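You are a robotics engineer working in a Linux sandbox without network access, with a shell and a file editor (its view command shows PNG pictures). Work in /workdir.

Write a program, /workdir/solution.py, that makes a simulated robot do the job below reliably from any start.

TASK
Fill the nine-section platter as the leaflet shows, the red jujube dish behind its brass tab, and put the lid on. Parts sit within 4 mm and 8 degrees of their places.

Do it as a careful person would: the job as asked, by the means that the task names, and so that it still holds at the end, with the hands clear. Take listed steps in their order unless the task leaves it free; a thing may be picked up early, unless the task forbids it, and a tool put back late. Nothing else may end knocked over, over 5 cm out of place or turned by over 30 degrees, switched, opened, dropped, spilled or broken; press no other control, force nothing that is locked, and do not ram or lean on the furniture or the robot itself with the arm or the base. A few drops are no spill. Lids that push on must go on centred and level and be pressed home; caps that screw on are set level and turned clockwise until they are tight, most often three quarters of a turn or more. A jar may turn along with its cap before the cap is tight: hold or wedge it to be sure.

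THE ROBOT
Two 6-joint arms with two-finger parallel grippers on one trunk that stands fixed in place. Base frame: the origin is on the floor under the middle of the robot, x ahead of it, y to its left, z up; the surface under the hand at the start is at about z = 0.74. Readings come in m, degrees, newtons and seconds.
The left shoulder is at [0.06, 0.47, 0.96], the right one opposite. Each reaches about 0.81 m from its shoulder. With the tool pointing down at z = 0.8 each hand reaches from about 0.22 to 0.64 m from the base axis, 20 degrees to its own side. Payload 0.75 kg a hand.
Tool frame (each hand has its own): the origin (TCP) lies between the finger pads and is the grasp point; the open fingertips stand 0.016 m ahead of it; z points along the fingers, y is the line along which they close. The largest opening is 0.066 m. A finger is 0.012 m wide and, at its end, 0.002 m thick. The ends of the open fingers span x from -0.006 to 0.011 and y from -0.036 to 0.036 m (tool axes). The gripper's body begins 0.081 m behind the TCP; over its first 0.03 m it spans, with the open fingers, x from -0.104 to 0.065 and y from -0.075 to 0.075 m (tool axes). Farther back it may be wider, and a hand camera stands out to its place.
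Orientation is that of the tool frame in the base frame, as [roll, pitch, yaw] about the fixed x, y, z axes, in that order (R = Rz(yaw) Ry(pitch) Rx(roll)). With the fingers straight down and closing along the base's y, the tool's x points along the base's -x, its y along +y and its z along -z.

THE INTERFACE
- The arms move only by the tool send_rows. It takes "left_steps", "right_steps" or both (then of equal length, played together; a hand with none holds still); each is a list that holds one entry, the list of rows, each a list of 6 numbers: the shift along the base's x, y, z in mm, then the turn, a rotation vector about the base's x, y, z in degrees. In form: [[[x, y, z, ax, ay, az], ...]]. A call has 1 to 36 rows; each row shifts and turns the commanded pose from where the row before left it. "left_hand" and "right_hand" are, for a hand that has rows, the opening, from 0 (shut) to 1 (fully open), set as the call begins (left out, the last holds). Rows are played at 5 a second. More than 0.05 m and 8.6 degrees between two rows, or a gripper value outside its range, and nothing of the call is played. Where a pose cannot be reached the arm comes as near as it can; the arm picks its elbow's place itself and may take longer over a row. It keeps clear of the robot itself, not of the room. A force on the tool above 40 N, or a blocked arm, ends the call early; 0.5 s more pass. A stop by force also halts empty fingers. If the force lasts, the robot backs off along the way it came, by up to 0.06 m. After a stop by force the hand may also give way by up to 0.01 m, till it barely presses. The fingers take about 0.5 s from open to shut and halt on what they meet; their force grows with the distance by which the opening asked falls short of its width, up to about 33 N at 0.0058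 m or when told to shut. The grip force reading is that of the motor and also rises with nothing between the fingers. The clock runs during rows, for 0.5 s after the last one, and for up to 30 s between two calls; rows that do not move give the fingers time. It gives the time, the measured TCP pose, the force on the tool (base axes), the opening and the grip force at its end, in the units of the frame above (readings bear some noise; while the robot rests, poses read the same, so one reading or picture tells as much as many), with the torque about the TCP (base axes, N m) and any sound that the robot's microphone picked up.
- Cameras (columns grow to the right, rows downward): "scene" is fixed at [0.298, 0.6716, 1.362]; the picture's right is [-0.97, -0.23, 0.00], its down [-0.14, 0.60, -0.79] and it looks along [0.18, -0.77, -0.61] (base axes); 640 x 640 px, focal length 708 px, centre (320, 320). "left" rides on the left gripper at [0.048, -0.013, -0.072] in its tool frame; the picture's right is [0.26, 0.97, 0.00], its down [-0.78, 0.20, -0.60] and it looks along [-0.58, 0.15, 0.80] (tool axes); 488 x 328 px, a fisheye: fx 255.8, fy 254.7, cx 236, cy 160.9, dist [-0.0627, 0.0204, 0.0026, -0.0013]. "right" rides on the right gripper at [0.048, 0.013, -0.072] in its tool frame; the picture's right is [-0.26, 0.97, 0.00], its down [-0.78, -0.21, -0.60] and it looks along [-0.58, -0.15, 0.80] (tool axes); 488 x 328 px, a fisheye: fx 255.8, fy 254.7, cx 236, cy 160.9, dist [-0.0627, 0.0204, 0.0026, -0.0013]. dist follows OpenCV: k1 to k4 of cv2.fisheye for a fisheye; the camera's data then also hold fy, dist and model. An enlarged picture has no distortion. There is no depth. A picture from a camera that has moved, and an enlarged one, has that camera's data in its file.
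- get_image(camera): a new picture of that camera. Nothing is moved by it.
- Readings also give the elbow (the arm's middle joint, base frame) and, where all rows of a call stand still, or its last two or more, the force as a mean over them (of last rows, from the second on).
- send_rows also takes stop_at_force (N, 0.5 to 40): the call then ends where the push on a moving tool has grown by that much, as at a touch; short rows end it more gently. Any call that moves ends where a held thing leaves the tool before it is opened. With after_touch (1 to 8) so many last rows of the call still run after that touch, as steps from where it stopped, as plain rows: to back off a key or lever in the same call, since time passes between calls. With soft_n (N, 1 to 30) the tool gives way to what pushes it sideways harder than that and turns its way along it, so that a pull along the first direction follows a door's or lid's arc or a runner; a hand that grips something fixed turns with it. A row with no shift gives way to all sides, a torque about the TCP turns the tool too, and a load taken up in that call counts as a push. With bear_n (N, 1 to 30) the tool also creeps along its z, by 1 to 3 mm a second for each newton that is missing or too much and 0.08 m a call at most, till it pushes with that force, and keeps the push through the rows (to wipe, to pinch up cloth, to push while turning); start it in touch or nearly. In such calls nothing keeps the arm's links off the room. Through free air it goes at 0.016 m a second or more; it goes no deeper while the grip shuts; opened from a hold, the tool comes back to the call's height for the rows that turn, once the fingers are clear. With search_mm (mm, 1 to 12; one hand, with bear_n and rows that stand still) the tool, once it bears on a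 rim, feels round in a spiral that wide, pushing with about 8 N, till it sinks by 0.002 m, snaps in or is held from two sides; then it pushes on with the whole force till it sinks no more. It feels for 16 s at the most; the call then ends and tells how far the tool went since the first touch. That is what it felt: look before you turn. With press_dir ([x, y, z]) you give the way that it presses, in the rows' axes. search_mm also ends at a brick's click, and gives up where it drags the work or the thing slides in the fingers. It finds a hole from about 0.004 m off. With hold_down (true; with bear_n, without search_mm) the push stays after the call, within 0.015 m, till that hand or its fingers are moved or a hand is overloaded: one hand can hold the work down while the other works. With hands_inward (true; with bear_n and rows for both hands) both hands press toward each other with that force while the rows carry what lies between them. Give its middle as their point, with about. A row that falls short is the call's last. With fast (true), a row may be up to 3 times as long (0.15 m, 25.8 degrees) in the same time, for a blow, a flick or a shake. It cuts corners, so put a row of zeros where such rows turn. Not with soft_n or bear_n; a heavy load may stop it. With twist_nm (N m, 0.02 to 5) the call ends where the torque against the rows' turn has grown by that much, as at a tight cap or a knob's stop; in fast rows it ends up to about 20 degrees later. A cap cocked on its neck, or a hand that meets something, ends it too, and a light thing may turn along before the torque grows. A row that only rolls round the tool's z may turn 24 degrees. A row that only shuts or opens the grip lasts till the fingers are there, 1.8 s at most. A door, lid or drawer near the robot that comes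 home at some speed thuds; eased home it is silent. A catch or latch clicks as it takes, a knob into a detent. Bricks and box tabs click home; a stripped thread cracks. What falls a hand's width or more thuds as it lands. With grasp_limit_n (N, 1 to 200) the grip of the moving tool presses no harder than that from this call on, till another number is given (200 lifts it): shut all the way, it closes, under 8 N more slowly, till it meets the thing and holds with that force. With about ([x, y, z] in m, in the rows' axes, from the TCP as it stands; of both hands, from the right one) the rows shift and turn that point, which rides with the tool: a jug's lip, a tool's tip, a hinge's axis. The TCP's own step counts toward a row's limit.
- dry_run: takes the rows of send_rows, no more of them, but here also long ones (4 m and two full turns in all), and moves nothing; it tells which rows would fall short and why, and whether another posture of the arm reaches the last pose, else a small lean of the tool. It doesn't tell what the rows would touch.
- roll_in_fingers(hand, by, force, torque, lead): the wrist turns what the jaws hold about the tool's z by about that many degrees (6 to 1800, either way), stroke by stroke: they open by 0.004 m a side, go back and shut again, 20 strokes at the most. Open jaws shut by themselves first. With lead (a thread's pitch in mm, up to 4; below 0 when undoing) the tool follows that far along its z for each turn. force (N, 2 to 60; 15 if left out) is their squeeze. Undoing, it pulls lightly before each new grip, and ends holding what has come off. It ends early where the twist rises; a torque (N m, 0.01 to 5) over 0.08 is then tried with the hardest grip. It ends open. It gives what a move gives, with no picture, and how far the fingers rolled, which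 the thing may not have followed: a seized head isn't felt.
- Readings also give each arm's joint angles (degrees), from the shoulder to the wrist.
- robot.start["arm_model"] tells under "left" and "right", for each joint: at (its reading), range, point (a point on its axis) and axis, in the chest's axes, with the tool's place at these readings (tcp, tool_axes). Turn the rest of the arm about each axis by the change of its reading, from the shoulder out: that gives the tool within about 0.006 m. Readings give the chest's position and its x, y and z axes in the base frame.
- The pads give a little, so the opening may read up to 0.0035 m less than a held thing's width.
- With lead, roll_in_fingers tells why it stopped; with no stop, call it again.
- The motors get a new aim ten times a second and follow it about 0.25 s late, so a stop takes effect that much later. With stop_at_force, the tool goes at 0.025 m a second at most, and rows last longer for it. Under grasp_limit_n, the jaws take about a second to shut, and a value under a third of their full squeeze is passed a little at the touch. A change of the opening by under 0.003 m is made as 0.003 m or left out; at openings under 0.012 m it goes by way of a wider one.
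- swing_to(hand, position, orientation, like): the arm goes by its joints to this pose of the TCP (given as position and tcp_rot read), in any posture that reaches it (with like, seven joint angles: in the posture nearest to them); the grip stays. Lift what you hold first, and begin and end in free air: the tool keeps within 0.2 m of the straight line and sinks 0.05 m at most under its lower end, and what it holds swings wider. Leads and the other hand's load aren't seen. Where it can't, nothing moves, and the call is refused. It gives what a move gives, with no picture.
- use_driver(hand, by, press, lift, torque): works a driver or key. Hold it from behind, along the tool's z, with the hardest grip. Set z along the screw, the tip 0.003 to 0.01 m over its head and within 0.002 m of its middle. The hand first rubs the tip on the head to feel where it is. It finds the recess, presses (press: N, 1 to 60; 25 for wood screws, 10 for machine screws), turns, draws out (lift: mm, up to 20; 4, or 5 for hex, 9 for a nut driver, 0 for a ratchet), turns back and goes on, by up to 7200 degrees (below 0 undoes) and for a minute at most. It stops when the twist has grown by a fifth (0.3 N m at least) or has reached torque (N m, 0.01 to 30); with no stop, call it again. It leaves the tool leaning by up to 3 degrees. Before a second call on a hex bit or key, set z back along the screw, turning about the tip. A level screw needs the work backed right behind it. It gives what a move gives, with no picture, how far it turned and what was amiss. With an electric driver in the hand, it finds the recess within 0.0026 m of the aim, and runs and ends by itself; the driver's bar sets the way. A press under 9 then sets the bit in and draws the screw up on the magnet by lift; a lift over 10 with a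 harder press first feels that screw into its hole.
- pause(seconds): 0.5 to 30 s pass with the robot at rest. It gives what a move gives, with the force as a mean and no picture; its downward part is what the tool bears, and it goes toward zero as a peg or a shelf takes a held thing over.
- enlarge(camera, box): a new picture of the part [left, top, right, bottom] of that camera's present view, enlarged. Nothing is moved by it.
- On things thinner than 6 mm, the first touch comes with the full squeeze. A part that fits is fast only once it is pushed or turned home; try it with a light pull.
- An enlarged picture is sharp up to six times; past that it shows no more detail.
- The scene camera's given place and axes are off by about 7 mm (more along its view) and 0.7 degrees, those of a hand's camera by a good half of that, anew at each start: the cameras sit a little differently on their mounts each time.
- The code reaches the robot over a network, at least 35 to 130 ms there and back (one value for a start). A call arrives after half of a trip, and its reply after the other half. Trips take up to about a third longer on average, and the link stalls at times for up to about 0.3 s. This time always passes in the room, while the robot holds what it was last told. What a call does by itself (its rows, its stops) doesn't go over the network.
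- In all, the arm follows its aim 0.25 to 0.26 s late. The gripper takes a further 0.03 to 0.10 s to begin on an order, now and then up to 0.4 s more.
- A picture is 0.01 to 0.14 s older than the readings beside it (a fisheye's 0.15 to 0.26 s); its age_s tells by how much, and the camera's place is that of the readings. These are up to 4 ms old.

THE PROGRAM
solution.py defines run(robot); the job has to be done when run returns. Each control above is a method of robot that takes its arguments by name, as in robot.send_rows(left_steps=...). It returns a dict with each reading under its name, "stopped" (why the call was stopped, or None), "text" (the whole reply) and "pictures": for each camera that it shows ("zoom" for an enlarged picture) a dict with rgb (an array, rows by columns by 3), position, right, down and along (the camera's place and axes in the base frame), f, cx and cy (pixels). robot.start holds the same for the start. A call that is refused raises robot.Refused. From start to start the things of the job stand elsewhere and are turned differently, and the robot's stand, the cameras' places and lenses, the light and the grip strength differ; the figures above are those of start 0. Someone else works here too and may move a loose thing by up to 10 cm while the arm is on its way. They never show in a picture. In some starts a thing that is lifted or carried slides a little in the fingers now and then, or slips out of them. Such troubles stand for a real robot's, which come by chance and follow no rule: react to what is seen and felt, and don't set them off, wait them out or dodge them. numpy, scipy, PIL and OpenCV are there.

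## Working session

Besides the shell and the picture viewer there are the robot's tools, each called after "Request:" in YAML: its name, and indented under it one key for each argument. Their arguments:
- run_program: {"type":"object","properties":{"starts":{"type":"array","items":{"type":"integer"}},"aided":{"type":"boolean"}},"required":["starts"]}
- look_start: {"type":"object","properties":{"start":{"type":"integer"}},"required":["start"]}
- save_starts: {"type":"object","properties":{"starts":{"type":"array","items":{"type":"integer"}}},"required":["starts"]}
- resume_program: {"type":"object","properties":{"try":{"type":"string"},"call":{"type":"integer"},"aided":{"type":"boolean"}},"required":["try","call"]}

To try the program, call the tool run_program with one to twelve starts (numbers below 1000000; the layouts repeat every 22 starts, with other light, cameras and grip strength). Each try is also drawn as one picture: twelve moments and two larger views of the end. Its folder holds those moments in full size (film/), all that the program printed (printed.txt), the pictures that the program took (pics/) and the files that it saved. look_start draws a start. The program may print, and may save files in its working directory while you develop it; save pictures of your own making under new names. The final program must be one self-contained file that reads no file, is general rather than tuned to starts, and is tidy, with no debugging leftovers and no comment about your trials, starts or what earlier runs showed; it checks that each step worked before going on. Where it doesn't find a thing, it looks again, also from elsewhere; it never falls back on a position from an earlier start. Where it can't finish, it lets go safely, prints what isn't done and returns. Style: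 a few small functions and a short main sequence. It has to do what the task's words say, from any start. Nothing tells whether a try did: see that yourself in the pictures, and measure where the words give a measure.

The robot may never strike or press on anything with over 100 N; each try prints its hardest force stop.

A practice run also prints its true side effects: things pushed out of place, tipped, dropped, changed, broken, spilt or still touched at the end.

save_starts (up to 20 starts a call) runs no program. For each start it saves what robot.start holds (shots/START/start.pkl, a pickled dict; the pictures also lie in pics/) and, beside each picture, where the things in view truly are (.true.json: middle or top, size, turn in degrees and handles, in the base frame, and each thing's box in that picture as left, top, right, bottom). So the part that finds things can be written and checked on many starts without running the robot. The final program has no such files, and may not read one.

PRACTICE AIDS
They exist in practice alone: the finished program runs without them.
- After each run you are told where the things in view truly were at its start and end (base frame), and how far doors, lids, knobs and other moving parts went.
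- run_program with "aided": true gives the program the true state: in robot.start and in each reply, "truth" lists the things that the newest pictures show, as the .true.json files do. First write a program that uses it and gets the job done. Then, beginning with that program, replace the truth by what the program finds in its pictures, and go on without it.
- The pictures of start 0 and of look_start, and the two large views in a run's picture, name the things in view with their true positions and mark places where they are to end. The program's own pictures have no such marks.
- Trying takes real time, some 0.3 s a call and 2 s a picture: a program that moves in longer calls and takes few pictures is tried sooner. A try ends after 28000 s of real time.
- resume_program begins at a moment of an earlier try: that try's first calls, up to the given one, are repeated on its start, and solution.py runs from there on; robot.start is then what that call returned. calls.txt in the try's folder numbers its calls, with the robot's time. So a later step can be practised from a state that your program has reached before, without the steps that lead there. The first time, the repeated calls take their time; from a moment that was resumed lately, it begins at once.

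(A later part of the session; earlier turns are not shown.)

```bash
cd /workdir/dev; ls; cat build.sh; wc -l p*.py; ls /workdir
```

```text
G.json
a.png
b.png
build.sh
common.py
core.py
core_keep.py
core_v19.py
dbg.py
disc.pkl
eng.py
fits.pkl
fr.py
geo1.py
kin.py
lab.py
lidtop.npy
m_a.png
m_b.png
m_c.png
m_d.png
mont.py
mount.pkl
o1
o2
o45.txt
old
p1_base.py
p2_arm.py
p3_view.py
p4_scene.py
p5_job.py
pv.py
resume_head.py
show.py
slips.py
sub.py
summ.py
t1.py
t10.py
t11.py
t12.py
t13.py
t14.py
t15.py
t16.py
t17.py
t18.py
t19.py
t2.py
t20.py
t21.py
t22.py
t23.py
t24.py
t25.py
t26.py
t27.py
t28.py
t29.py
t3.py
t30.py
t31.py
t32.py
t33.py
t34.py
t35.py
t36.py
t4.py
t40.py
t41.py
t42.py
t43.py
t44.py
t45.py
t46.py
t47.py
t48.py
t49.py
t5.py
t6.py
t7.py
t8.py
t9.py
tabs.pkl
#!/bin/bash
cd /workdir/dev; cat p1_base.py p2_arm.py p3_view.py p4_scene.py p5_job.py > core.py
if [ "$1" = final ]; then cp core.py ../solution.py; else cat core.py dbg.py > ../solution.py; fi
cd ..; python -c "import solution"
  195 p1_base.py
  148 p2_arm.py
  191 p3_view.py
  254 p4_scene.py
  261 p5_job.py
   15 pv.py
 1064 total
dev
pics
runs
shots
solution.py
start0
```

```bash
cd /workdir/dev; cat p1_base.py p2_arm.py
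```

```text
"""Fills the nine-section platter as its leaflet shows and puts the lid on.

The hand cameras find the parts by fitting edge models to their pictures, and the same fits
calibrate the arms. The platter is drawn within reach of both hands, filled, covered and slid back.
Lengths are in mm. Poses are 4 x 4 matrices; a small change of pose is a shift and a rotation vector.
"""
from collections import namedtuple
from contextlib import suppress

import cv2
import numpy as np
from numpy.linalg import inv, norm
from scipy.optimize import linear_sum_assignment
from scipy.spatial import ConvexHull
from scipy.spatial.transform import Rotation

TABLE, TRAY, FLOOR, SHOULDER = 740.0, 747.0, 8.8, 22.2
# The leaflet's wedge dishes, anticlockwise from the tab: log red/green, log blue/green, log brightness.
WEDGES = {
    "jujube": (0.92, -0.13, -1.0), "pine nut": (0.07, -0.28, -0.3), "pumpkin seed": (-0.23, -0.62, -0.7),
    "persimmon": (0.55, -0.66, -0.6), "black bean": (0.03, -0.02, -1.3), "ginkgo": (0.11, -0.98, -0.3),
    "sweet potato": (0.36, 0.44, -0.6), "chestnut": (0.42, -0.38, -1.2)}
COLOURS = {**WEDGES, "rice sweet": (0.25, 0.02, -0.1)}
STEPS = ("persimmon", "pumpkin seed", "pine nut", "jujube",
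         "chestnut", "sweet potato", "ginkgo", "black bean", "rice sweet")


class Trouble(Exception):
    """A step did not work out."""


# ---------------------------------------------------------------- geometry

def pose(at=(0, 0, 0), yaw=0.0, pitch=0.0):
    return frame(Rotation.from_euler("ZY", [yaw, pitch], degrees=True).as_matrix(), at)


def frame(axes, at):
    result = np.tile(np.eye(4), np.shape(axes)[:-2] + (1, 1))
    result[..., :3, :3], result[..., :3, 3] = axes, at
    return result


def nudged(start, change):
    return frame(Rotation.from_rotvec(change[3:]).as_matrix() @ start[:3, :3], start[:3, 3] + change[:3])


def difference(end, start):
    return np.r_[end[:3, 3] - start[:3, 3], Rotation.from_matrix(end[:3, :3] @ start[:3, :3].T).as_rotvec()]


def misfit(goal, tool):
    """How far the tool is off its goal, with little weight on the height."""
    return norm(difference(goal, tool) * [1, 1, 0.4, 25, 25, 35])


def raised(start, height):
    return pose((0, 0, height)) @ start


def carried(by, points):
    return points @ np.swapaxes(by[..., :3, :3], -1, -2) + by[..., None, :3, 3]


def levelled(at, height):
    """The pose stood upright, with the point at this height on its axis left where it is."""
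    return pose(at[:3, 3] + height * (at[:3, 2] - [0, 0, 1]), np.degrees(np.arctan2(at[1, 0], at[0, 0])))


def tipped(at, height, tilts):
    """The pose tilted in all directions about the point at this height on its axis."""
    return [at @ pose((0, 0, height), way, tilt) @ pose((0, 0, -height), -way)
            for tilt in tilts for way in range(0, 360, 60 if tilt < 20 else 45)]


def spread(across, up, tilt, turn):
    return np.r_[across, across, up, np.radians([tilt, tilt, turn])]


def grid(*axes):
    return np.stack(np.meshgrid(*axes, indexing="ij"), -1).reshape(-1, len(axes))


def span(limit, step):
    return np.linspace(-limit, limit, 2 * int(np.ceil(limit / step)) + 1)


# ---------------------------------------------------------------- the parts

def polygon(apothem, z, sides=8):
    angles = (np.arange(sides) + 0.5) * 2 * np.pi / sides
    radius = apothem / np.cos(np.pi / sides)
    return np.c_[radius * np.cos(angles), radius * np.sin(angles), np.full(sides, z)]


def trapezium(inset, z):
    x, y = 29.4 - inset, 23.5 - inset / np.cos(np.pi / 8)
    flare = x * np.tan(np.pi / 8)
    return np.array([[x, -y - flare, z], [x, y + flare, z], [-x, y - flare, z], [-x, flare - y, z]])


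def loops(*rings):
    return [edge for ring in rings for edge in zip(ring, np.roll(ring, -1, 0))]


def solid(*rings):
    return np.unique(ConvexHull(np.vstack(rings)).equations.round(6), axis=0)


class Shape:
    """Edges and convex solids of a part. Its origin is the middle of its foot; x points outward."""

    def __init__(self, edges, solids, symmetry, rests_at, filling=np.zeros((0, 3))):
        self.edges, self.solids, self.symmetry, self.rests_at = np.array(edges), solids, symmetry, rests_at
        radii, heights = norm(self.edges[..., :2], axis=-1), self.edges[..., 2]
        self.radius, self.height, self.filling = radii.max(), heights.max(), filling
        self.cylinders = {heights[radii > self.radius / 3].max(): self.radius}
        self.cylinders.setdefault(self.height, self.radius / 3)

    def joined(self, part, at):
        """This shape with a part fixed to it."""
        solids = self.solids + [planes @ inv(at) for planes in part.solids]
        return Shape(np.vstack([self.edges, carried(at, part.edges)]), solids, 1, self.rests_at)


def dish_shape(outline, height, symmetry):
    foot, rim = outline(0, 4.6), outline(0, height)
    filling = np.vstack([(rim + share * (np.roll(rim, 1, 0) - rim)) * [scale, scale, 1]
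                         for share, scale in grid(np.arange(0, 1, 0.1), np.linspace(0.2, 0.95, 8))])
    edges = loops(foot, rim, outline(2.2, height)) + list(zip(foot, rim))
    return Shape(edges, [solid(foot, rim)], symmetry, TRAY, filling)


def platter_shape():
    outside = [polygon(104, 0), polygon(104, SHOULDER)]
    lip = [polygon(97.8, SHOULDER), polygon(97.8, 30.5), polygon(95.4, 34), polygon(94.5, 34), polygon(94.3, FLOOR)]
    middle = [polygon(apothem, z) for apothem in (30.1, 32.5) for z in (FLOOR, 18.6)]
    tab = np.array([[104, -21.6, 14.5], [120, -21.6, 14.5], [120, 21.6, 14.5], [104, 21.6, 14.5]])
    edges = loops(*outside, *lip, *middle, tab) + list(zip(*outside))
    solids = [solid(polygon(104, 0), polygon(104, FLOOR)), solid(tab, tab - [0, 0, 2.5])]
    for k in range(8):
        rib = [carried(pose(yaw=22.5 + 45 * k), grid([35.2, 102], [-1.3, 1.3], [z])) for z in (FLOOR, 18.6)]
        edges += [ring[[side, side + 2]] for ring in rib for side in (0, 1)]
        solids += [solid(*rib)] + [solid(*[ring[[k - 1, k]] for ring in wall])
                                   for wall in (lip, middle, outside + [lip[0], lip[-1]])]
    return Shape(edges, solids, 8, TABLE)


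def lid_shape():
    rings = [polygon(104, 0), polygon(104, 45.7), polygon(96.9, 53)]
    knob = polygon(13.7, 78, 16)
    return Shape(loops(*rings, knob) + list(zip(*rings[:2])), [solid(*rings), solid(knob, knob - [0, 0, 12])], 8, TABLE)


WEDGE = dish_shape(trapezium, 40, 1)
CORNER_SWAP = pose(trapezium(0, 0)[0], -112.5) @ pose(-trapezium(0, 0)[1])  # turned so, a wedge looks much the same
RICE = dish_shape(lambda inset, z: polygon(29 - inset, z), 56, 8)
PLATTER, LID = platter_shape(), lid_shape()
FINGER = np.array([[9.7, -1, 13.3], [0.25, -1, 13.3], [9.7, 0.9, 13.3], [15, 12.1, -12.7], [-12.4, 2.3, -22.7],
                   [20, 20, -30], [21, 33, -43], [-19, 4, -50], [-19, 4, -70], [19, 40, -60], [-19, 40, -70]])
GRIPPER = np.vstack([grid([62], [-30, 0, 30], [-63]), grid([-25, 25], [-75, -40, 40, 75], [-81]),
                     grid([-65, -104], [-45, 0, 45], [-81]), grid([-135], [-45, 0, 45], [-120]),
                     grid([-17, 20], [-53, 53], [-30]), grid([-19, 21], [-66, 66], [-43]), grid([-19, 19], [-73, 73], [-60])])
FINGERTIPS = grid([5], [-36, 36], [13])


def fingers(opening):
    return [(FINGER + [0, opening / 2, 0]) * [1, side, 1] for side in (1, -1)]


def clearance(points, obstacles):
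    """The least distance of each set of points from the table, the robot's stand and the obstacles."""
    x, y, z = np.moveaxis(points, -1, 0)
    gaps = [z - TABLE, np.maximum(x - 187, z - 841)]
    for thing in obstacles:
        off_axis, above = np.hypot(x - thing.pose[0, 3], y - thing.pose[1, 3]), z - thing.pose[2, 3]
        gaps += [np.maximum(off_axis - radius, above - height) for height, radius in thing.shape.cylinders.items()]
    return np.min(gaps, (0, -1))


class Thing:
    """A part on the table. Its pose is None while it is not known where it is."""

    def __init__(self, shape, name):
        self.shape, self.name, self.colours = shape, name, []
        self.pose = self.last_pose = None

    def lose(self):
        self.pose, self.last_pose, self.colours = None, self.pose, []

    def correct(self, change):
        if self.pose is not None:
            self.pose = nudged(self.pose, change)


# ---------------------------------------------------------------- an arm

# Degrees by which each joint trails its command, with the wrist 250 mm and 550 mm from the shoulder.
FRICTION = ((0.1, 0.13), (0.8, 1.35), (0.5, 0.25), (0.3, 0.12), (0.4, 0.15), (0.05, 0.12))


class Arm:
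    """Moves in true poses: it allows for the joints' friction and for the errors of their readings."""

    def __init__(self, robot, side):
        self.robot, self.side, self.sign = robot, side, 1 if side == "left" else -1
        model = robot.start["arm_model"][side]
        points = 1000 * (np.array(model["point"] + [model["tcp"]]) + robot.start["chest position"])[[1, 3, 5, 7]]
        self.shoulder, self.links = points[0], norm(np.diff(points, axis=0), axis=1)
        self.offsets, self.drift = np.zeros(6), np.zeros(6)
        self.mount = self.lens = self.held = self.grip = self.taken_at = None
        self.failures = []
        self.read(robot.start)
        self.aim, self.rest, self.slack = self.joints, self.joints, np.zeros(6)

    def read(self, reply):
        turn = Rotation.from_euler("xyz", reply[self.side + "_tcp_rot"], degrees=True)
        self.joints = self.inverse(frame(turn.as_matrix(), 1000 * np.array(reply[self.side + "_position"])))
        self.opening = 1000 * reply[self.side + "_grip_width"]

    def forward(self, joints):
        waist, upper, elbow = np.moveaxis(joints[..., :3], -1, 0)
        links = [Rotation.from_euler("ZY", np.stack([waist, slope + np.pi / 2], -1)) for slope in (upper, upper + elbow)]
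        links.append(links[1] * Rotation.from_euler("ZYZ", joints[..., 3:]))
        at = self.shoulder + sum(link.apply([0, 0, length]) for link, length in zip(links, self.links))
        return frame(links[2].as_matrix(), at)

    def inverse(self, tools):
        upper, fore, hand = self.links
        wrist = tools[..., :3, 3] - hand * tools[..., :3, 2] - self.shoulder
        reach = np.minimum(norm(wrist, axis=-1), upper + fore - 2)
        waist = np.arctan2(wrist[..., 1], wrist[..., 0])
        elbow = np.arccos((reach ** 2 - upper ** 2 - fore ** 2) / (2 * upper * fore))
        slope = (-np.arctan2(wrist[..., 2], norm(wrist[..., :2], axis=-1))
                 - np.arctan2(fore * np.sin(elbow), upper + fore * np.cos(elbow)))
        forearm = Rotation.from_euler("ZY", np.stack([waist, slope + elbow + np.pi / 2], -1))
        turns = (forearm.inv() * Rotation.from_matrix(tools[..., :3, :3])).as_euler("ZYZ")
        return np.concatenate([np.stack([waist, slope, elbow], -1), turns], -1)

    def tool(self, change=np.zeros(12)):
        return nudged(self.forward(self.joints + self.offsets + change[:6]), self.drift + change[6:])

    def camera(self, change=np.zeros(12)):
        return self.tool(change) @ self.lens

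    def correct(self, change):
        self.offsets, self.drift = self.offsets + change[:6], self.drift + change[6:]

    def strain(self, tools, obstacles):
        """How awkward each tool pose is; infinite beyond reach or where the gripper would touch something."""
        flat = tools.reshape(-1, 4, 4)
        _, _, elbow, forearm, wrist, roll = np.degrees(self.inverse(flat) - self.offsets).T
        margins = np.c_[(elbow - 28) / 20, (wrist - 15) / 20, (118 - wrist) / 10,
                        (130 - abs(forearm)) / 40, (168 - abs(roll)) / 25]
        within = margins.min(1) > 0
        body = (clearance(carried(flat[within], GRIPPER), obstacles) - 8) / 20
        tips = clearance(carried(flat[within], FINGERTIPS), obstacles) / 8
        lean = np.degrees(np.arccos(np.clip(-flat[within, 2, 2], -1, 1)))
        lacking = np.maximum(1 - np.c_[margins[within], body, tips.clip(0)], 0)
        cost = np.full(len(flat), np.inf)
        cost[within] = np.where(body > 0, 2 * (lacking ** 2).sum(1) + (lean / 25) ** 2, np.inf)
        for failure in self.failures:
            cost += 8 * np.exp(-(((flat - failure)[:, :3] / [0.4, 0.4, 0.4, 40]) ** 2).sum((1, 2)))
        return cost.reshape(tools.shape[:-2])

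    def friction(self, joints):
        reach = self.links[0] * np.cos(joints[1]) + self.links[1] * np.cos(joints[1] + joints[2])
        return np.radians([np.interp(reach, (250, 550), ends) for ends in FRICTION])

    def line(self, start, goal, pace):
        """Joint angles that take the fingers straight to the goal, about pace mm apart."""
        end = self.inverse(nudged(goal, -self.drift)) - self.offsets
        a, b = self.forward(np.array([start, end]))[:, :3, 3]
        count = int(max(norm(b - a), 4 * np.degrees(abs(end - start).max())) / pace) + 1
        share = np.linspace(0, 1, count + 1)[1:, None]
        tools = self.forward(start + (end - start) * share)
        tools[:, :3, 3] = a + (b - a) * share
        return list(self.inverse(tools))

    def move(self, *goals, pace=24):
        path, rows = [self.rest, self.rest], []
        for goal in goals:
            path += self.line(path[-1], goal, pace)
        for before, now, after in zip(path, path[1:], path[2:] + path[-1:]):
            slack = np.clip(self.slack + (after - now) / np.radians(0.03), -1, 1)
            aim = self.aim + now - before + self.friction(now) * slack - self.friction(before) * self.slack
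            row = difference(self.forward(aim), self.forward(self.aim)) * np.repeat([1, 180 / np.pi], 3)
            parts = int(max(norm(row[:3]) / 48, norm(row[3:]) / 8.4)) + 1
            rows += [(row / parts).tolist()] * parts
            self.aim, self.slack = aim, slack
        if self.send(rows + [[0] * 6] * 2):
            trust = 0.6 if np.ptp(path, axis=0).max() < np.radians(5) else 1  # a short move's miss is partly scatter
            self.rest = path[-1] + trust * (self.joints - path[-1])

    def settle(self, goal, within):
        for _ in range(5):
            before = misfit(goal, self.tool())
            if before < within:
                return
            self.move(goal, pace=6)
            if misfit(goal, self.tool()) > max(0.7 * before, 7):
                self.fail(goal, "does not get there")

    def fail(self, tool, how):
        """Gives up on a tool pose, and makes later plans shun it."""
        self.failures.append(tool)
        raise Trouble(f"the {self.side} hand {how}")

    def travel(self, goal, height):
        """Goes up to the height, across, and down to the goal."""
        self.move(*[raised(end, max(height - end[2, 3], 0)) for end in (self.tool(), goal)], goal)

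    def hand(self, opening):
        self.send([[0] * 6] * 5, **{self.side + "_hand": opening})

    def send(self, rows, **options):
        """Plays the rows; gives whether the arm could follow them all."""
        for first in range(0, len(rows), 36):
            try:
                reply = self.robot.send_rows(**{self.side + "_steps": [rows[first:first + 36]]}, **options)
                self.read(reply)
            except self.robot.Refused as refusal:
                reply = {"stopped": f"refused, {refusal}"}
            if reply["stopped"] or "out of reach" in reply["text"]:
                self.aim, self.rest, self.slack = self.joints, self.joints, np.zeros(6)
                if reply["stopped"]:
                    raise Trouble(f"the {self.side} arm stopped: {reply['stopped']}")
                return False
        return True

    def picture(self):
        """A picture from the hand's camera; the first also finds where the camera sits by the fingers."""
        picture = self.robot.enlarge(camera=self.side, box=[72, 0, 400, 328])["pictures"]["zoom"]
        axes = Rotation.from_matrix(np.c_[picture["right"], picture["down"], picture["along"]]).as_matrix()
        told = frame(axes, 1000 * np.array(picture["position"]))
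        view = View(picture)
        if self.mount is None:
            self.mount = inv(self.forward(self.joints)) @ told
            self.lens = view.place_by_fingers(self.mount, self.opening)
        view.hide_fingers(self.lens, self.opening)
        return view
```

```bash
cd /workdir/dev; cat p3_view.py p4_scene.py
```

```text
# ---------------------------------------------------------------- a picture

# share: how much of the edges in view was found; change: that of the camera's and of the part's pose.
Fit = namedtuple("Fit", "score share change information")


def hidden(points, eye, bodies):
    """Which points lie behind one of the bodies, given as (shape, pose)."""
    result = np.zeros(len(points), bool)
    for shape, at in bodies:
        starts = carried(inv(at), points)
        rays = carried(inv(at), eye[None]) - starts
        for planes in shape.solids:
            slope = rays @ planes[:, :3].T + 1e-9
            cross = -(starts @ planes[:, :3].T + planes[:, 3] + 0.3) / slope
            result |= np.where(slope < 0, cross, 0).max(1).clip(0) < np.where(slope > 0, cross, 1).min(1).clip(max=1)
    return result


class View:
    """A picture and the ways to compare it with edge models. camera is set by whoever knows the pose."""

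    def __init__(self, picture):
        rgb = picture["rgb"].astype(np.float32)
        self.f, self.centre, self.size = picture["f"], np.array([picture["cx"], picture["cy"]]) - 0.5, len(rgb)
        self.image = cv2.GaussianBlur(rgb, (0, 0), 0.6)
        self.white = np.percentile(self.image.sum(2), 80)
        self.gain = 1 / (cv2.GaussianBlur(rgb.mean(2), (0, 0), 8) + 15)
        self.free = np.pad(np.ones((self.size - 34, self.size - 8), np.float32), ((4, 30), (4, 4)))
        self.camera = self.lines = None

    def local(self, points):
        return (points - self.camera[:3, 3]) @ self.camera[:3, :3]

    def pixels(self, points):
        local = self.local(points)
        return self.centre + self.f * local[..., :2] / np.maximum(local[..., 2:], 1)

    @staticmethod
    def sample(image, pixels):
        at = pixels.clip(-9999, 9999).astype(np.float32).reshape(len(pixels), -1, 2)
        return cv2.remap(image, at, None, cv2.INTER_LINEAR).reshape(pixels.shape[:-1] + image.shape[2:])

    def hide_fingers(self, lens, opening):
        self.camera = lens
        for finger in fingers(opening):
            outline = cv2.convexHull(self.pixels(finger).astype(np.int32))
            cv2.fillConvexPoly(self.free, outline, 0)
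            cv2.polylines(self.free, [outline], True, 0, 10)
        self.lines = self.line_maps()

    def line_maps(self, count=12):
        """For each direction, how much the picture shows an edge of that direction near each pixel."""
        across, down = (cv2.Sobel(self.image, cv2.CV_32F, *order) / 8 for order in ((1, 0), (0, 1)))
        y, x = np.mgrid[-6:7, -6:7]
        maps = []
        for angle in np.arange(count) * np.pi / count:
            cos, sin = float(np.cos(angle)), float(np.sin(angle))
            kernel = np.exp(-0.5 * ((x * cos + y * sin) / 0.6) ** 2 - 0.5 * ((y * cos - x * sin) / 3) ** 2)
            maps.append(norm(cv2.filter2D(across * cos + down * sin, -1, kernel / kernel.sum()), axis=2) * self.gain)
        maps = np.maximum(maps - np.roll(maps, count // 2, 0), 0)
        maps = [cv2.GaussianBlur(cv2.dilate(m / (m + 0.06), np.ones((3, 3))), (0, 0), 2) for m in maps]
        return np.array([(m - 0.7 * cv2.GaussianBlur(m, (0, 0), 12)) * self.free for m in maps])

    def directions(self, starts, ends):
        """Which line map each stretch between two points belongs to."""
        along = self.pixels(ends) - self.pixels(starts)
        return np.round(np.arctan2(along[:, 0], -along[:, 1]) * len(self.lines) / np.pi).astype(int) % len(self.lines)

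    def discount(self, bodies):
        """Takes these bodies' edges out of the line maps, so that no search mistakes them for a part's."""
        points, runs = self.pieces(np.vstack([carried(at, shape.edges) for shape, at in bodies]), bodies)
        ends = np.stack([points - runs / 2, points + runs / 2], 1)[self.shows(points)]
        for stretch, way in zip(self.pixels(ends).astype(np.int32), self.directions(ends[:, 0], ends[:, 1])):
            for lines in (self.lines[(way + near) % len(self.lines)] for near in (-1, 0, 1)):
                cv2.polylines(lines, [stretch], False, 0, 6)

    def pieces(self, edges, bodies=(), length=10):
        """Middles and vectors of short pieces of the edges that no body hides."""
        counts = (norm(np.diff(self.pixels(edges), axis=1)[:, 0], axis=1) / length).clip(1, 25).astype(int)
        which = np.repeat(np.arange(len(edges)), counts)
        runs = (edges[which, 1] - edges[which, 0]) / counts[which, None]
        points = edges[which, 0] + runs * (np.concatenate([np.arange(n) for n in counts])[:, None] + 0.5)
        shown = ~hidden(points, self.camera[:3, 3], bodies)
        return points[shown], runs[shown]

    def shows(self, points):
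        return self.sample(self.free, self.pixels(points)) > 0.99 if len(points) else np.zeros(0, bool)

    def contrast(self, points, runs, offsets):
        """Edge strength across each piece at the offsets, and the offset per change of its position."""
        along = self.pixels(points + runs / 2) - self.pixels(points - runs / 2)
        normals = along[:, ::-1] * [-1, 1] / (norm(along, axis=1, keepdims=True) + 1e-9)
        at = self.pixels(points)[:, None] + normals[:, None] * offsets[:, None]
        colours = np.mean([self.sample(self.image, at + share * along[:, None]) for share in span(0.4, 0.2)], 0)
        colours = cv2.sepFilter2D(colours, -1, cv2.getGaussianKernel(9, 0.4 / (offsets[1] - offsets[0])), np.ones(1))
        strength = norm(np.gradient(colours, offsets, axis=1), axis=2) * self.sample(self.gain * self.free, at)
        local = self.local(points)
        slopes = np.c_[normals, -(normals * local[:, :2]).sum(1) / local[:, 2]] * self.f / local[:, 2:]
        return strength, slopes @ self.camera[:3, :3].T

    def place_by_fingers(self, mount, opening):
        """The camera's pose in the tool frame at which the fingers' edges fit the picture."""
        self.camera = mount.copy()
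        edges = np.vstack([finger[[[0, 1], [2, 3], [1, 4]]] for finger in fingers(opening)])
        for limit, step in ((16, 1.5), (4, 0.5), (1.5, 0.15)):
            strength, slopes = self.contrast(*self.pieces(edges, length=6), span(70, 0.5))
            strength = cv2.sepFilter2D(strength.clip(max=0.2), -1, cv2.getGaussianKernel(21, 3 * step), np.ones(1))
            shifts = grid(*[span(limit, step)] * 3)
            columns = np.round(140 - 2 * shifts @ slopes.T).clip(0, 280).astype(int)
            self.camera[:3, 3] += shifts[strength[np.arange(len(slopes)), columns].mean(1).argmax()]
        return self.camera

    def search(self, shape, guess, others, reach, turn):
        """The score and pose of the best match within reach mm and turn degrees of the guess."""
        points, runs = self.pieces(carried(guess, shape.edges), others + [(shape, guess)], 14)
        step = 3 * norm(guess[:3, 3] + [0, 0, shape.height] - self.camera[:3, 3]) / self.f
        shifts = grid(span(reach, step), span(reach, step), [0])
        moved = (shifts @ self.camera[:3, :3]).astype(np.float32)
        best = (-np.inf, guess)
        for yaw in span(turn, np.degrees(step / shape.radius)) if len(points) else []:
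            turned = nudged(guess, np.r_[0, 0, 0, 0, 0, np.radians(yaw)])
            a, b = carried(turned @ inv(guess), np.array([points, points + 0.1 * runs]))
            x, y, z = self.local(a).astype(np.float32).T[:, None] + moved.T[:, :, None]
            column, row = ((u * (self.f / np.maximum(z, 1)) + float(middle + 0.5)).clip(0, self.size - 1).astype(int)
                           for u, middle in zip((x, y), self.centre))
            scores = self.lines[self.directions(a, b), row, column].mean(1)
            if scores.max() > best[0]:
                best = (scores.max(), pose(shifts[scores.argmax()]) @ turned)
        return best

    def matches(self, shape, cells, least, tilts=()):
        """Poses near the cells at which the picture may show the shape, the likeliest first."""
        cells = cells[self.shows(cells + [0, 0, shape.height]) & (norm(self.local(cells), axis=1) < 450)]
        turns = [pose(yaw=yaw) for yaw in range(0, 360 // shape.symmetry, 15)]
        turns += [tilted for turn in turns for tilted in tipped(turn, shape.height / 2, tilts)]
        found = [max((self.search(shape, pose(cell) @ turn, [], 32, 7.5) for turn in turns), key=lambda match: match[0])
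                 for cell in cells]
        return [at for score, at in sorted(found, key=lambda match: -match[0])
                if score >= least and self.shows(carried(at, shape.edges[:, 0])).mean() >= 0.7]

    def weights(self, points, runs):
        """How much each piece counts; pieces that fall on the same stretch of the picture share it."""
        at = self.pixels(points) @ [1, 1j]
        along = (self.pixels(points + runs / 2) - self.pixels(points - runs / 2)) @ [1, 1j] + 1e-9
        apart = (at - at[:, None]) * abs(along[:, None]) / along[:, None]
        return abs(along) / 10 / (np.exp(-apart.real ** 2 / 50 - apart.imag ** 2 / 8) @ (abs(along) / 12.5)).clip(1)

    def fit(self, shape, believed, start, others, covariance, blurs=(5, 3, 2, 1.4, 1)):
        """Fits camera and part to the edges, going from the starting pose to ever finer scales."""
        camera, prior = self.camera, inv(covariance)
        change = np.r_[np.zeros(6), difference(start, believed)]
        for blur in blurs:
            self.camera, at = nudged(camera, change[:6]), nudged(believed, change[6:])
            points, runs = self.pieces(carried(at, shape.edges), others + [(shape, at)])
            shown = self.shows(points)
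            if shown.sum() < 15:
                self.camera = camera
                return Fit(-np.inf, 0, change, None)
            points, runs, offsets = points[shown], runs[shown], span(3 * blur + 2, 0.5 if blur > 2 else 0.25)
            strength, slopes = self.contrast(points, runs, offsets)
            peaks = strength * (strength >= np.roll(strength, 1, 1)) * (strength > np.roll(strength, -1, 1))
            peaks = 3 * peaks ** 2 / (peaks ** 2 + 0.05 ** 2) * np.sqrt(peaks / (peaks + 0.15))
            rates = np.c_[-slopes, np.cross(slopes, points - self.camera[:3, 3]), slopes, np.cross(points - at[:3, 3], slopes)]
            weights, step = self.weights(points, runs), np.zeros(12)
            for _ in range(8):
                pull = peaks * np.exp(-0.5 * ((offsets - (rates @ step)[:, None]) / blur) ** 2)
                support = pull.sum(1)
                weighted = rates.T * weights * support / (support + 0.5) / (2 * blur ** 2)
                information = weighted @ rates
                step = np.linalg.solve(information + prior, weighted @ (pull @ offsets / (support + 1e-9)) - prior @ change)
            change = change + step
        self.camera = camera
        score = (weights @ np.log(support + 0.5) - change @ prior @ change) / 2
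        return Fit(score, np.mean(support > 0.5), change, information)

    def best_fit(self, shape, believed, starts, others, covariance):
        """Takes the best of many starts, since one fit alone may mistake a dish's inner rim for its outer one."""
        fits = [self.fit(shape, believed, start, others, covariance, (5, 3, 2, 1.4, 1)[first:])
                for start in starts for first in (0, 2)]
        return max(fits, key=lambda fit: fit.score)

    def colours(self, points):
        """A list with the colour at the points, in the terms of WEDGES; empty unless most of them are in view."""
        shown = self.shows(points)
        if shown.sum() <= len(points) / 2:
            return []
        red, green, blue = self.sample(self.image, self.pixels(points[shown])).mean(0) + 1
        return [np.log([red / green, blue / green, (red + green + blue) / self.white])]


# ---------------------------------------------------------------- what is where

PROOF = 0.8  # the share of a part's edges that a picture has to show
STEADY = spread(0.1, 0.1, 0.03, 0.03)
OUTLOOKS = [(480, -50), (460, -330), (600, -330), (460, 210), (600, 210), (500, 60), (330, -100),
            (330, 200), (330, -400), (600, -150), (600, 380), (480, 400), (520, -500)]


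def colour_gap(colour, name):
    """How unlike the named dish a colour is; glare and shade may make it paler or deeper."""
    wanted = np.array(COLOURS[name]) * np.linspace([0.6, 0.6, 1], [1.3, 1.3, 1], 8)
    return norm((colour - wanted) * [1, 1, 0.2], axis=1).min()


def candidates(view, shape, names, cells, least, tilts=()):
    """The shape's matches near the cells. A dish's must have the colour of one of the named ones."""
    def coloured(points, within):
        return any(colour_gap(colour, name) < within for colour in view.colours(points) for name in names)

    if names[0] not in COLOURS:
        return view.matches(shape, cells, least, tilts)
    patches = grid(span(20, 20), span(20, 20), [shape.height])[:, None] + grid(span(8, 4), span(8, 4), [0])
    cells = cells[[any(coloured(cell + patch, 0.2) for patch in patches) for cell in cells]]
    return [at for at in view.matches(shape, cells, least, tilts) if coloured(carried(at, shape.filling), 0.15)]


def lookalikes(thing, at):
    """The poses among which a match may have picked the wrong one. A lost platter has hardly turned."""
    if thing.shape is WEDGE:
        return [at, at @ CORNER_SWAP, at @ inv(CORNER_SWAP)]
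    if thing.name == "platter" and thing.last_pose is not None:
        return [max((at @ pose(yaw=45 * k) for k in range(8)), key=lambda turned: turned[:3, 0] @ thing.last_pose[:3, 0])]
    return [at]


def facing_tab(view, at):
    """The empty platter's pose turned so that x points to the tab. None unless the white flower behind the tab shows."""
    for turned in (at @ pose(yaw=45 * k) for k in range(8)):
        petals, around = (view.colours(carried(turned, polygon(radius, FLOOR, 18) + [65.6, 0, 0])) for radius in (8, 21))
        if petals and around and petals[0][0] < 0.3 and petals[0][2] > around[0][2] + 0.8:
            return turned
    return None


def park(arm):
    arm.travel(pose((300, 400 * arm.sign, 960), -20 * arm.sign, 180), 900)


class Scene:
    """The loose parts' poses and the arms' errors, estimated together by a Kalman filter."""

    def __init__(self, robot):
        self.arms = [Arm(robot, side) for side in ("right", "left")]
        self.platter, self.lid, self.home_x = Thing(PLATTER, "platter"), Thing(LID, "lid"), 0
        self.things = [self.platter, self.lid, Thing(RICE, "rice sweet")] + [Thing(WEDGE, name) for name in WEDGES]
        self.index = dict(zip(self.arms + self.things, np.split(np.arange(90), [12, *range(24, 90, 6)])))
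        self.covariance, self.proof = np.zeros((90, 90)), PROOF
        for arm in self.arms:
            self.doubt(self.index[arm][:6], np.radians([1, 1.2, 1.8, 2, 2.5, 4]))

    def named(self, name):
        return next((thing for thing in self.things if thing.name == name), None)

    def known(self, but=None):
        return [thing for thing in self.things if thing.pose is not None and thing is not but]

    def missing(self):
        return [thing for thing in self.things if thing.pose is None]

    def holder(self, thing):
        return next((arm for arm in self.arms if arm.held and arm.held is thing), None)

    def bodies(self, but=None):
        return [(thing.shape, thing.pose) for thing in self.known(but)]

    def doubt(self, index, deviations):
        self.covariance[index], self.covariance[:, index] = 0, 0
        self.covariance[index, index] = deviations ** 2

    def put(self, thing, at, deviations):
        thing.pose = at
        self.doubt(self.index[thing], deviations)

    def link(self, arm, thing):
        """How the camera's and the thing's pose follow from the estimated values."""
        link = np.zeros((12, 90))
        link[:6, self.index[arm]] = np.transpose([difference(arm.camera(d), arm.camera()) for d in 1e-4 * np.eye(12)]) / 1e-4
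        link[6:, self.index[thing]] = np.eye(6)
        return link

    def proves(self, fit, margin=0.0):
        return bool(fit.share >= self.proof + margin or fit.score >= 30 * self.proof)

    def confirm(self, arm, view, thing, start, margin=0.0):
        """Fits the thing from the starting pose, and learns from the fit if the picture bears it out."""
        link = self.link(arm, thing)
        prior = link @ self.covariance @ link.T
        fit = view.best_fit(thing.shape, thing.pose, [start], self.bodies(thing), prior)
        if not self.proves(fit, margin):
            return False
        gain = self.covariance @ link.T @ inv(prior)
        self.covariance -= gain @ (prior - inv(inv(prior) + fit.information)) @ gain.T
        for part, index in self.index.items():
            part.correct(gain[index] @ fit.change)
        view.camera = arm.camera()
        thing.colours += view.colours(carried(thing.pose, thing.shape.filling))
        return True

    def track(self, arm, view, thing):
        """Looks for a known thing near where it should be."""
        corners = carried(thing.pose, thing.shape.edges[:, 0])
        if view.shows(corners).sum() < min(len(corners) / 4, 20) or norm(view.local(corners), axis=1).min() > 380:
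            return False
        lever = np.cross(np.eye(3), thing.pose[:3, 3] - view.camera[:3, 3])
        relative = (np.c_[-np.eye(6), np.eye(6)] + np.pad(-lever.T, ((0, 3), (3, 6)))) @ self.link(arm, thing)
        deviations = np.sqrt(np.diag(relative @ self.covariance @ relative.T))
        _, start = view.search(thing.shape, thing.pose, self.bodies(thing), min(3 * deviations[:2].max() + 3, 40),
                               min(3 * np.degrees(deviations[5]) + 1, 20))
        return self.confirm(arm, view, thing, start)

    def examine(self, view, thing, expected):
        """Fits a thing seen from near. It is as tilted as expected unless another tilt fits clearly better."""
        def best(starts, tilt):
            deviations = np.r_[STEADY, spread(6, 5, tilt, 4)]
            return view.best_fit(thing.shape, expected, starts, others, np.diag(deviations ** 2))

        others = self.bodies(thing)
        _, found = view.search(thing.shape, expected, others, 10, 8)
        firm = best([expected, found], 0.3)
        free = best([thing.pose, found] + tipped(found, thing.shape.height, (7, 15)), 12)
        fit = free if free.score > firm.score + 4 + 0.8 * np.degrees(norm(free.change[9:11])) else firm
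        if self.proves(fit):
            thing.pose = nudged(expected, fit.change[6:])
        return self.proves(fit)

    def look(self, arm, subject=None):
        """Takes a picture and brings the things in it up to date. Gives the view and the things seen."""
        arm.drift = np.zeros(6)
        self.doubt(self.index[arm][6:], spread(1.5, 2, 0.5, 0.3))
        for thing in self.known():
            self.covariance[self.index[thing], self.index[thing]] += spread(0.7, 0.1, 0.05, 0.5) ** 2
        view = arm.picture()
        view.camera = arm.camera()
        holder = self.holder(subject)
        if holder:
            subject.pose = holder.tool() @ holder.grip
        seen = [thing for thing in self.known(subject if holder else None) if self.track(arm, view, thing)]
        if holder:
            seen += [subject] * self.examine(view, subject, holder.tool() @ holder.grip)
            holder.grip = inv(holder.tool()) @ subject.pose
        elif subject not in (None, self.platter):
            seen += [subject] * self.examine(view, subject, levelled(subject.pose, subject.shape.height))
        return view, seen

    def rating(self, view, shape, at, deviations):
        return view.best_fit(shape, at, [at], self.bodies(), np.diag(np.r_[STEADY, deviations] ** 2)).score

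    def accept(self, arm, view, thing, match, deviations):
        """Takes a match for the missing thing if it fits closely."""
        at = max(lookalikes(thing, match), key=lambda at: self.rating(view, thing.shape, at, deviations))
        self.put(thing, at, deviations)
        if not self.confirm(arm, view, thing, at, 0.12):
            thing.pose = None
        elif thing.shape is PLATTER:
            thing.pose = facing_tab(view, thing.pose)

    def discover(self, arm, view, shape):
        """Searches the table for the missing things of this shape."""
        names = [thing.name for thing in self.things if thing.shape is shape]
        least, deviations = (0.3, spread(30, 4, 0.5, 20)) if names[0] in COLOURS else (0.18, spread(30, 0.3, 0.1, 20))
        cells = grid(np.arange(230, 720, 60), np.arange(-600, 601, 60), [shape.rests_at])
        for at in candidates(view, shape, names, cells, least):
            thing = next((thing for thing in self.missing() if thing.shape is shape), None)
            if thing and all(norm(other.pose[:2, 3] - at[:2, 3]) > other.shape.radius for other in self.known()):
                self.accept(arm, view, thing, at, deviations)

    def recover(self, arm, view, thing):
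        """Searches around where a thing was lost: it may have landed tilted, or on top of others."""
        cells = grid(span(120, 60), span(120, 60), TABLE + np.array([4, 25, 49])) + thing.last_pose[:3, 3] * [1, 1, 0]
        deviations = spread(30, 10, 8, 20)
        view.discount(self.bodies())
        matches = candidates(view, thing.shape, [thing.name], cells, 0.25, (14, 27))
        scores = np.array([self.rating(view, thing.shape, at, deviations) for at in matches])
        for best in np.argsort(-scores):
            if thing.pose is None and scores[best] > 15 * self.proof:
                self.accept(arm, view, thing, matches[best], deviations)

    def name_wedges(self):
        """Names the wedge dishes by colour. If two claim one name, those seen only once are sought anew."""
        wedges = [thing for thing in self.things if thing.shape is WEDGE]
        names = [wedge.name for wedge in wedges]
        gaps = np.zeros((len(names), len(names)))
        for row, wedge in zip(gaps, wedges):
            row[:] = [colour_gap(np.median(wedge.colours, 0), name) for name in names] if wedge.colours else 0
        rows, columns = linear_sum_assignment(gaps)
        for wedge, column in zip(wedges, columns):
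            wedge.name = names[column]
            if len(wedge.colours) == 1 and gaps[rows, columns].max() > 0.2:
                wedge.lose()

    def survey(self):
        """Looks over the table until every thing is found, first where a lost one was seen last."""
        places = [thing.last_pose[:2, 3] for thing in self.missing() if thing.last_pose is not None][:1]
        places += sorted(OUTLOOKS, key=lambda place: norm(np.subtract(place, (places + OUTLOOKS)[0])))
        for x, y in places:
            if not self.missing():
                return
            arm = self.use(self.arms[int(y > 0)])
            arm.travel(pose((np.clip(x - 65, 260, 535), y, 990), 0, np.interp(x, (240, 330), (185, 165))), 900)
            view, _ = self.look(arm)
            for shape in dict.fromkeys(thing.shape for thing in self.missing()):
                if shape is self.platter.shape or self.platter.pose is not None:
                    self.discover(arm, view, shape)
            for thing in self.missing():
                if thing.last_pose is not None and self.platter.pose is not None:
                    self.recover(arm, view, thing)
            self.name_wedges()
        if self.missing():
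            self.miss(self.missing()[0], "is nowhere to be seen")

    def miss(self, thing, how):
        """Gives up on seeing a thing. Its edges may be faint, so the next look asks for a little less."""
        self.proof -= 0.04
        raise Trouble(f"the {thing.name} {how}")

    def use(self, arm):
        """Gets the other arm out of this one's way."""
        for other in self.arms:
            if other is not arm and other.sign * other.tool()[1, 3] < 330:
                park(other)
        return arm

    def seats(self, thing):
        """The poses on the platter in which the thing is in its place."""
        if thing.shape is WEDGE:
            return [pose(yaw=45 * list(WEDGES).index(thing.name)) @ pose((63.3, 0, FLOOR))]
        return [pose((0, 0, SHOULDER if thing is self.lid else FLOOR), 45 * k) for k in range(8)]

    def seating(self, thing):
        """The thing's nearest seat, and how it is off that seat."""
        at = inv(self.platter.pose) @ thing.pose
        return min(((seat, difference(at, seat)) for seat in self.seats(thing)), key=lambda pair: abs(pair[1][5]))

    def seated(self, thing):
        _, off = self.seating(thing)
        return norm(off[:2]) < 5 and abs(off[2]) + thing.shape.radius * norm(off[3:5]) < 6 and abs(off[5]) < 0.12

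    def attach(self, thing):
        """Makes a seated thing a part of the platter."""
        seat, off = self.seating(thing)
        self.platter.shape = self.platter.shape.joined(thing.shape, nudged(seat, off * [0.6, 0.6, 0, 0, 0, 0.6]))
        self.things.remove(thing)
```

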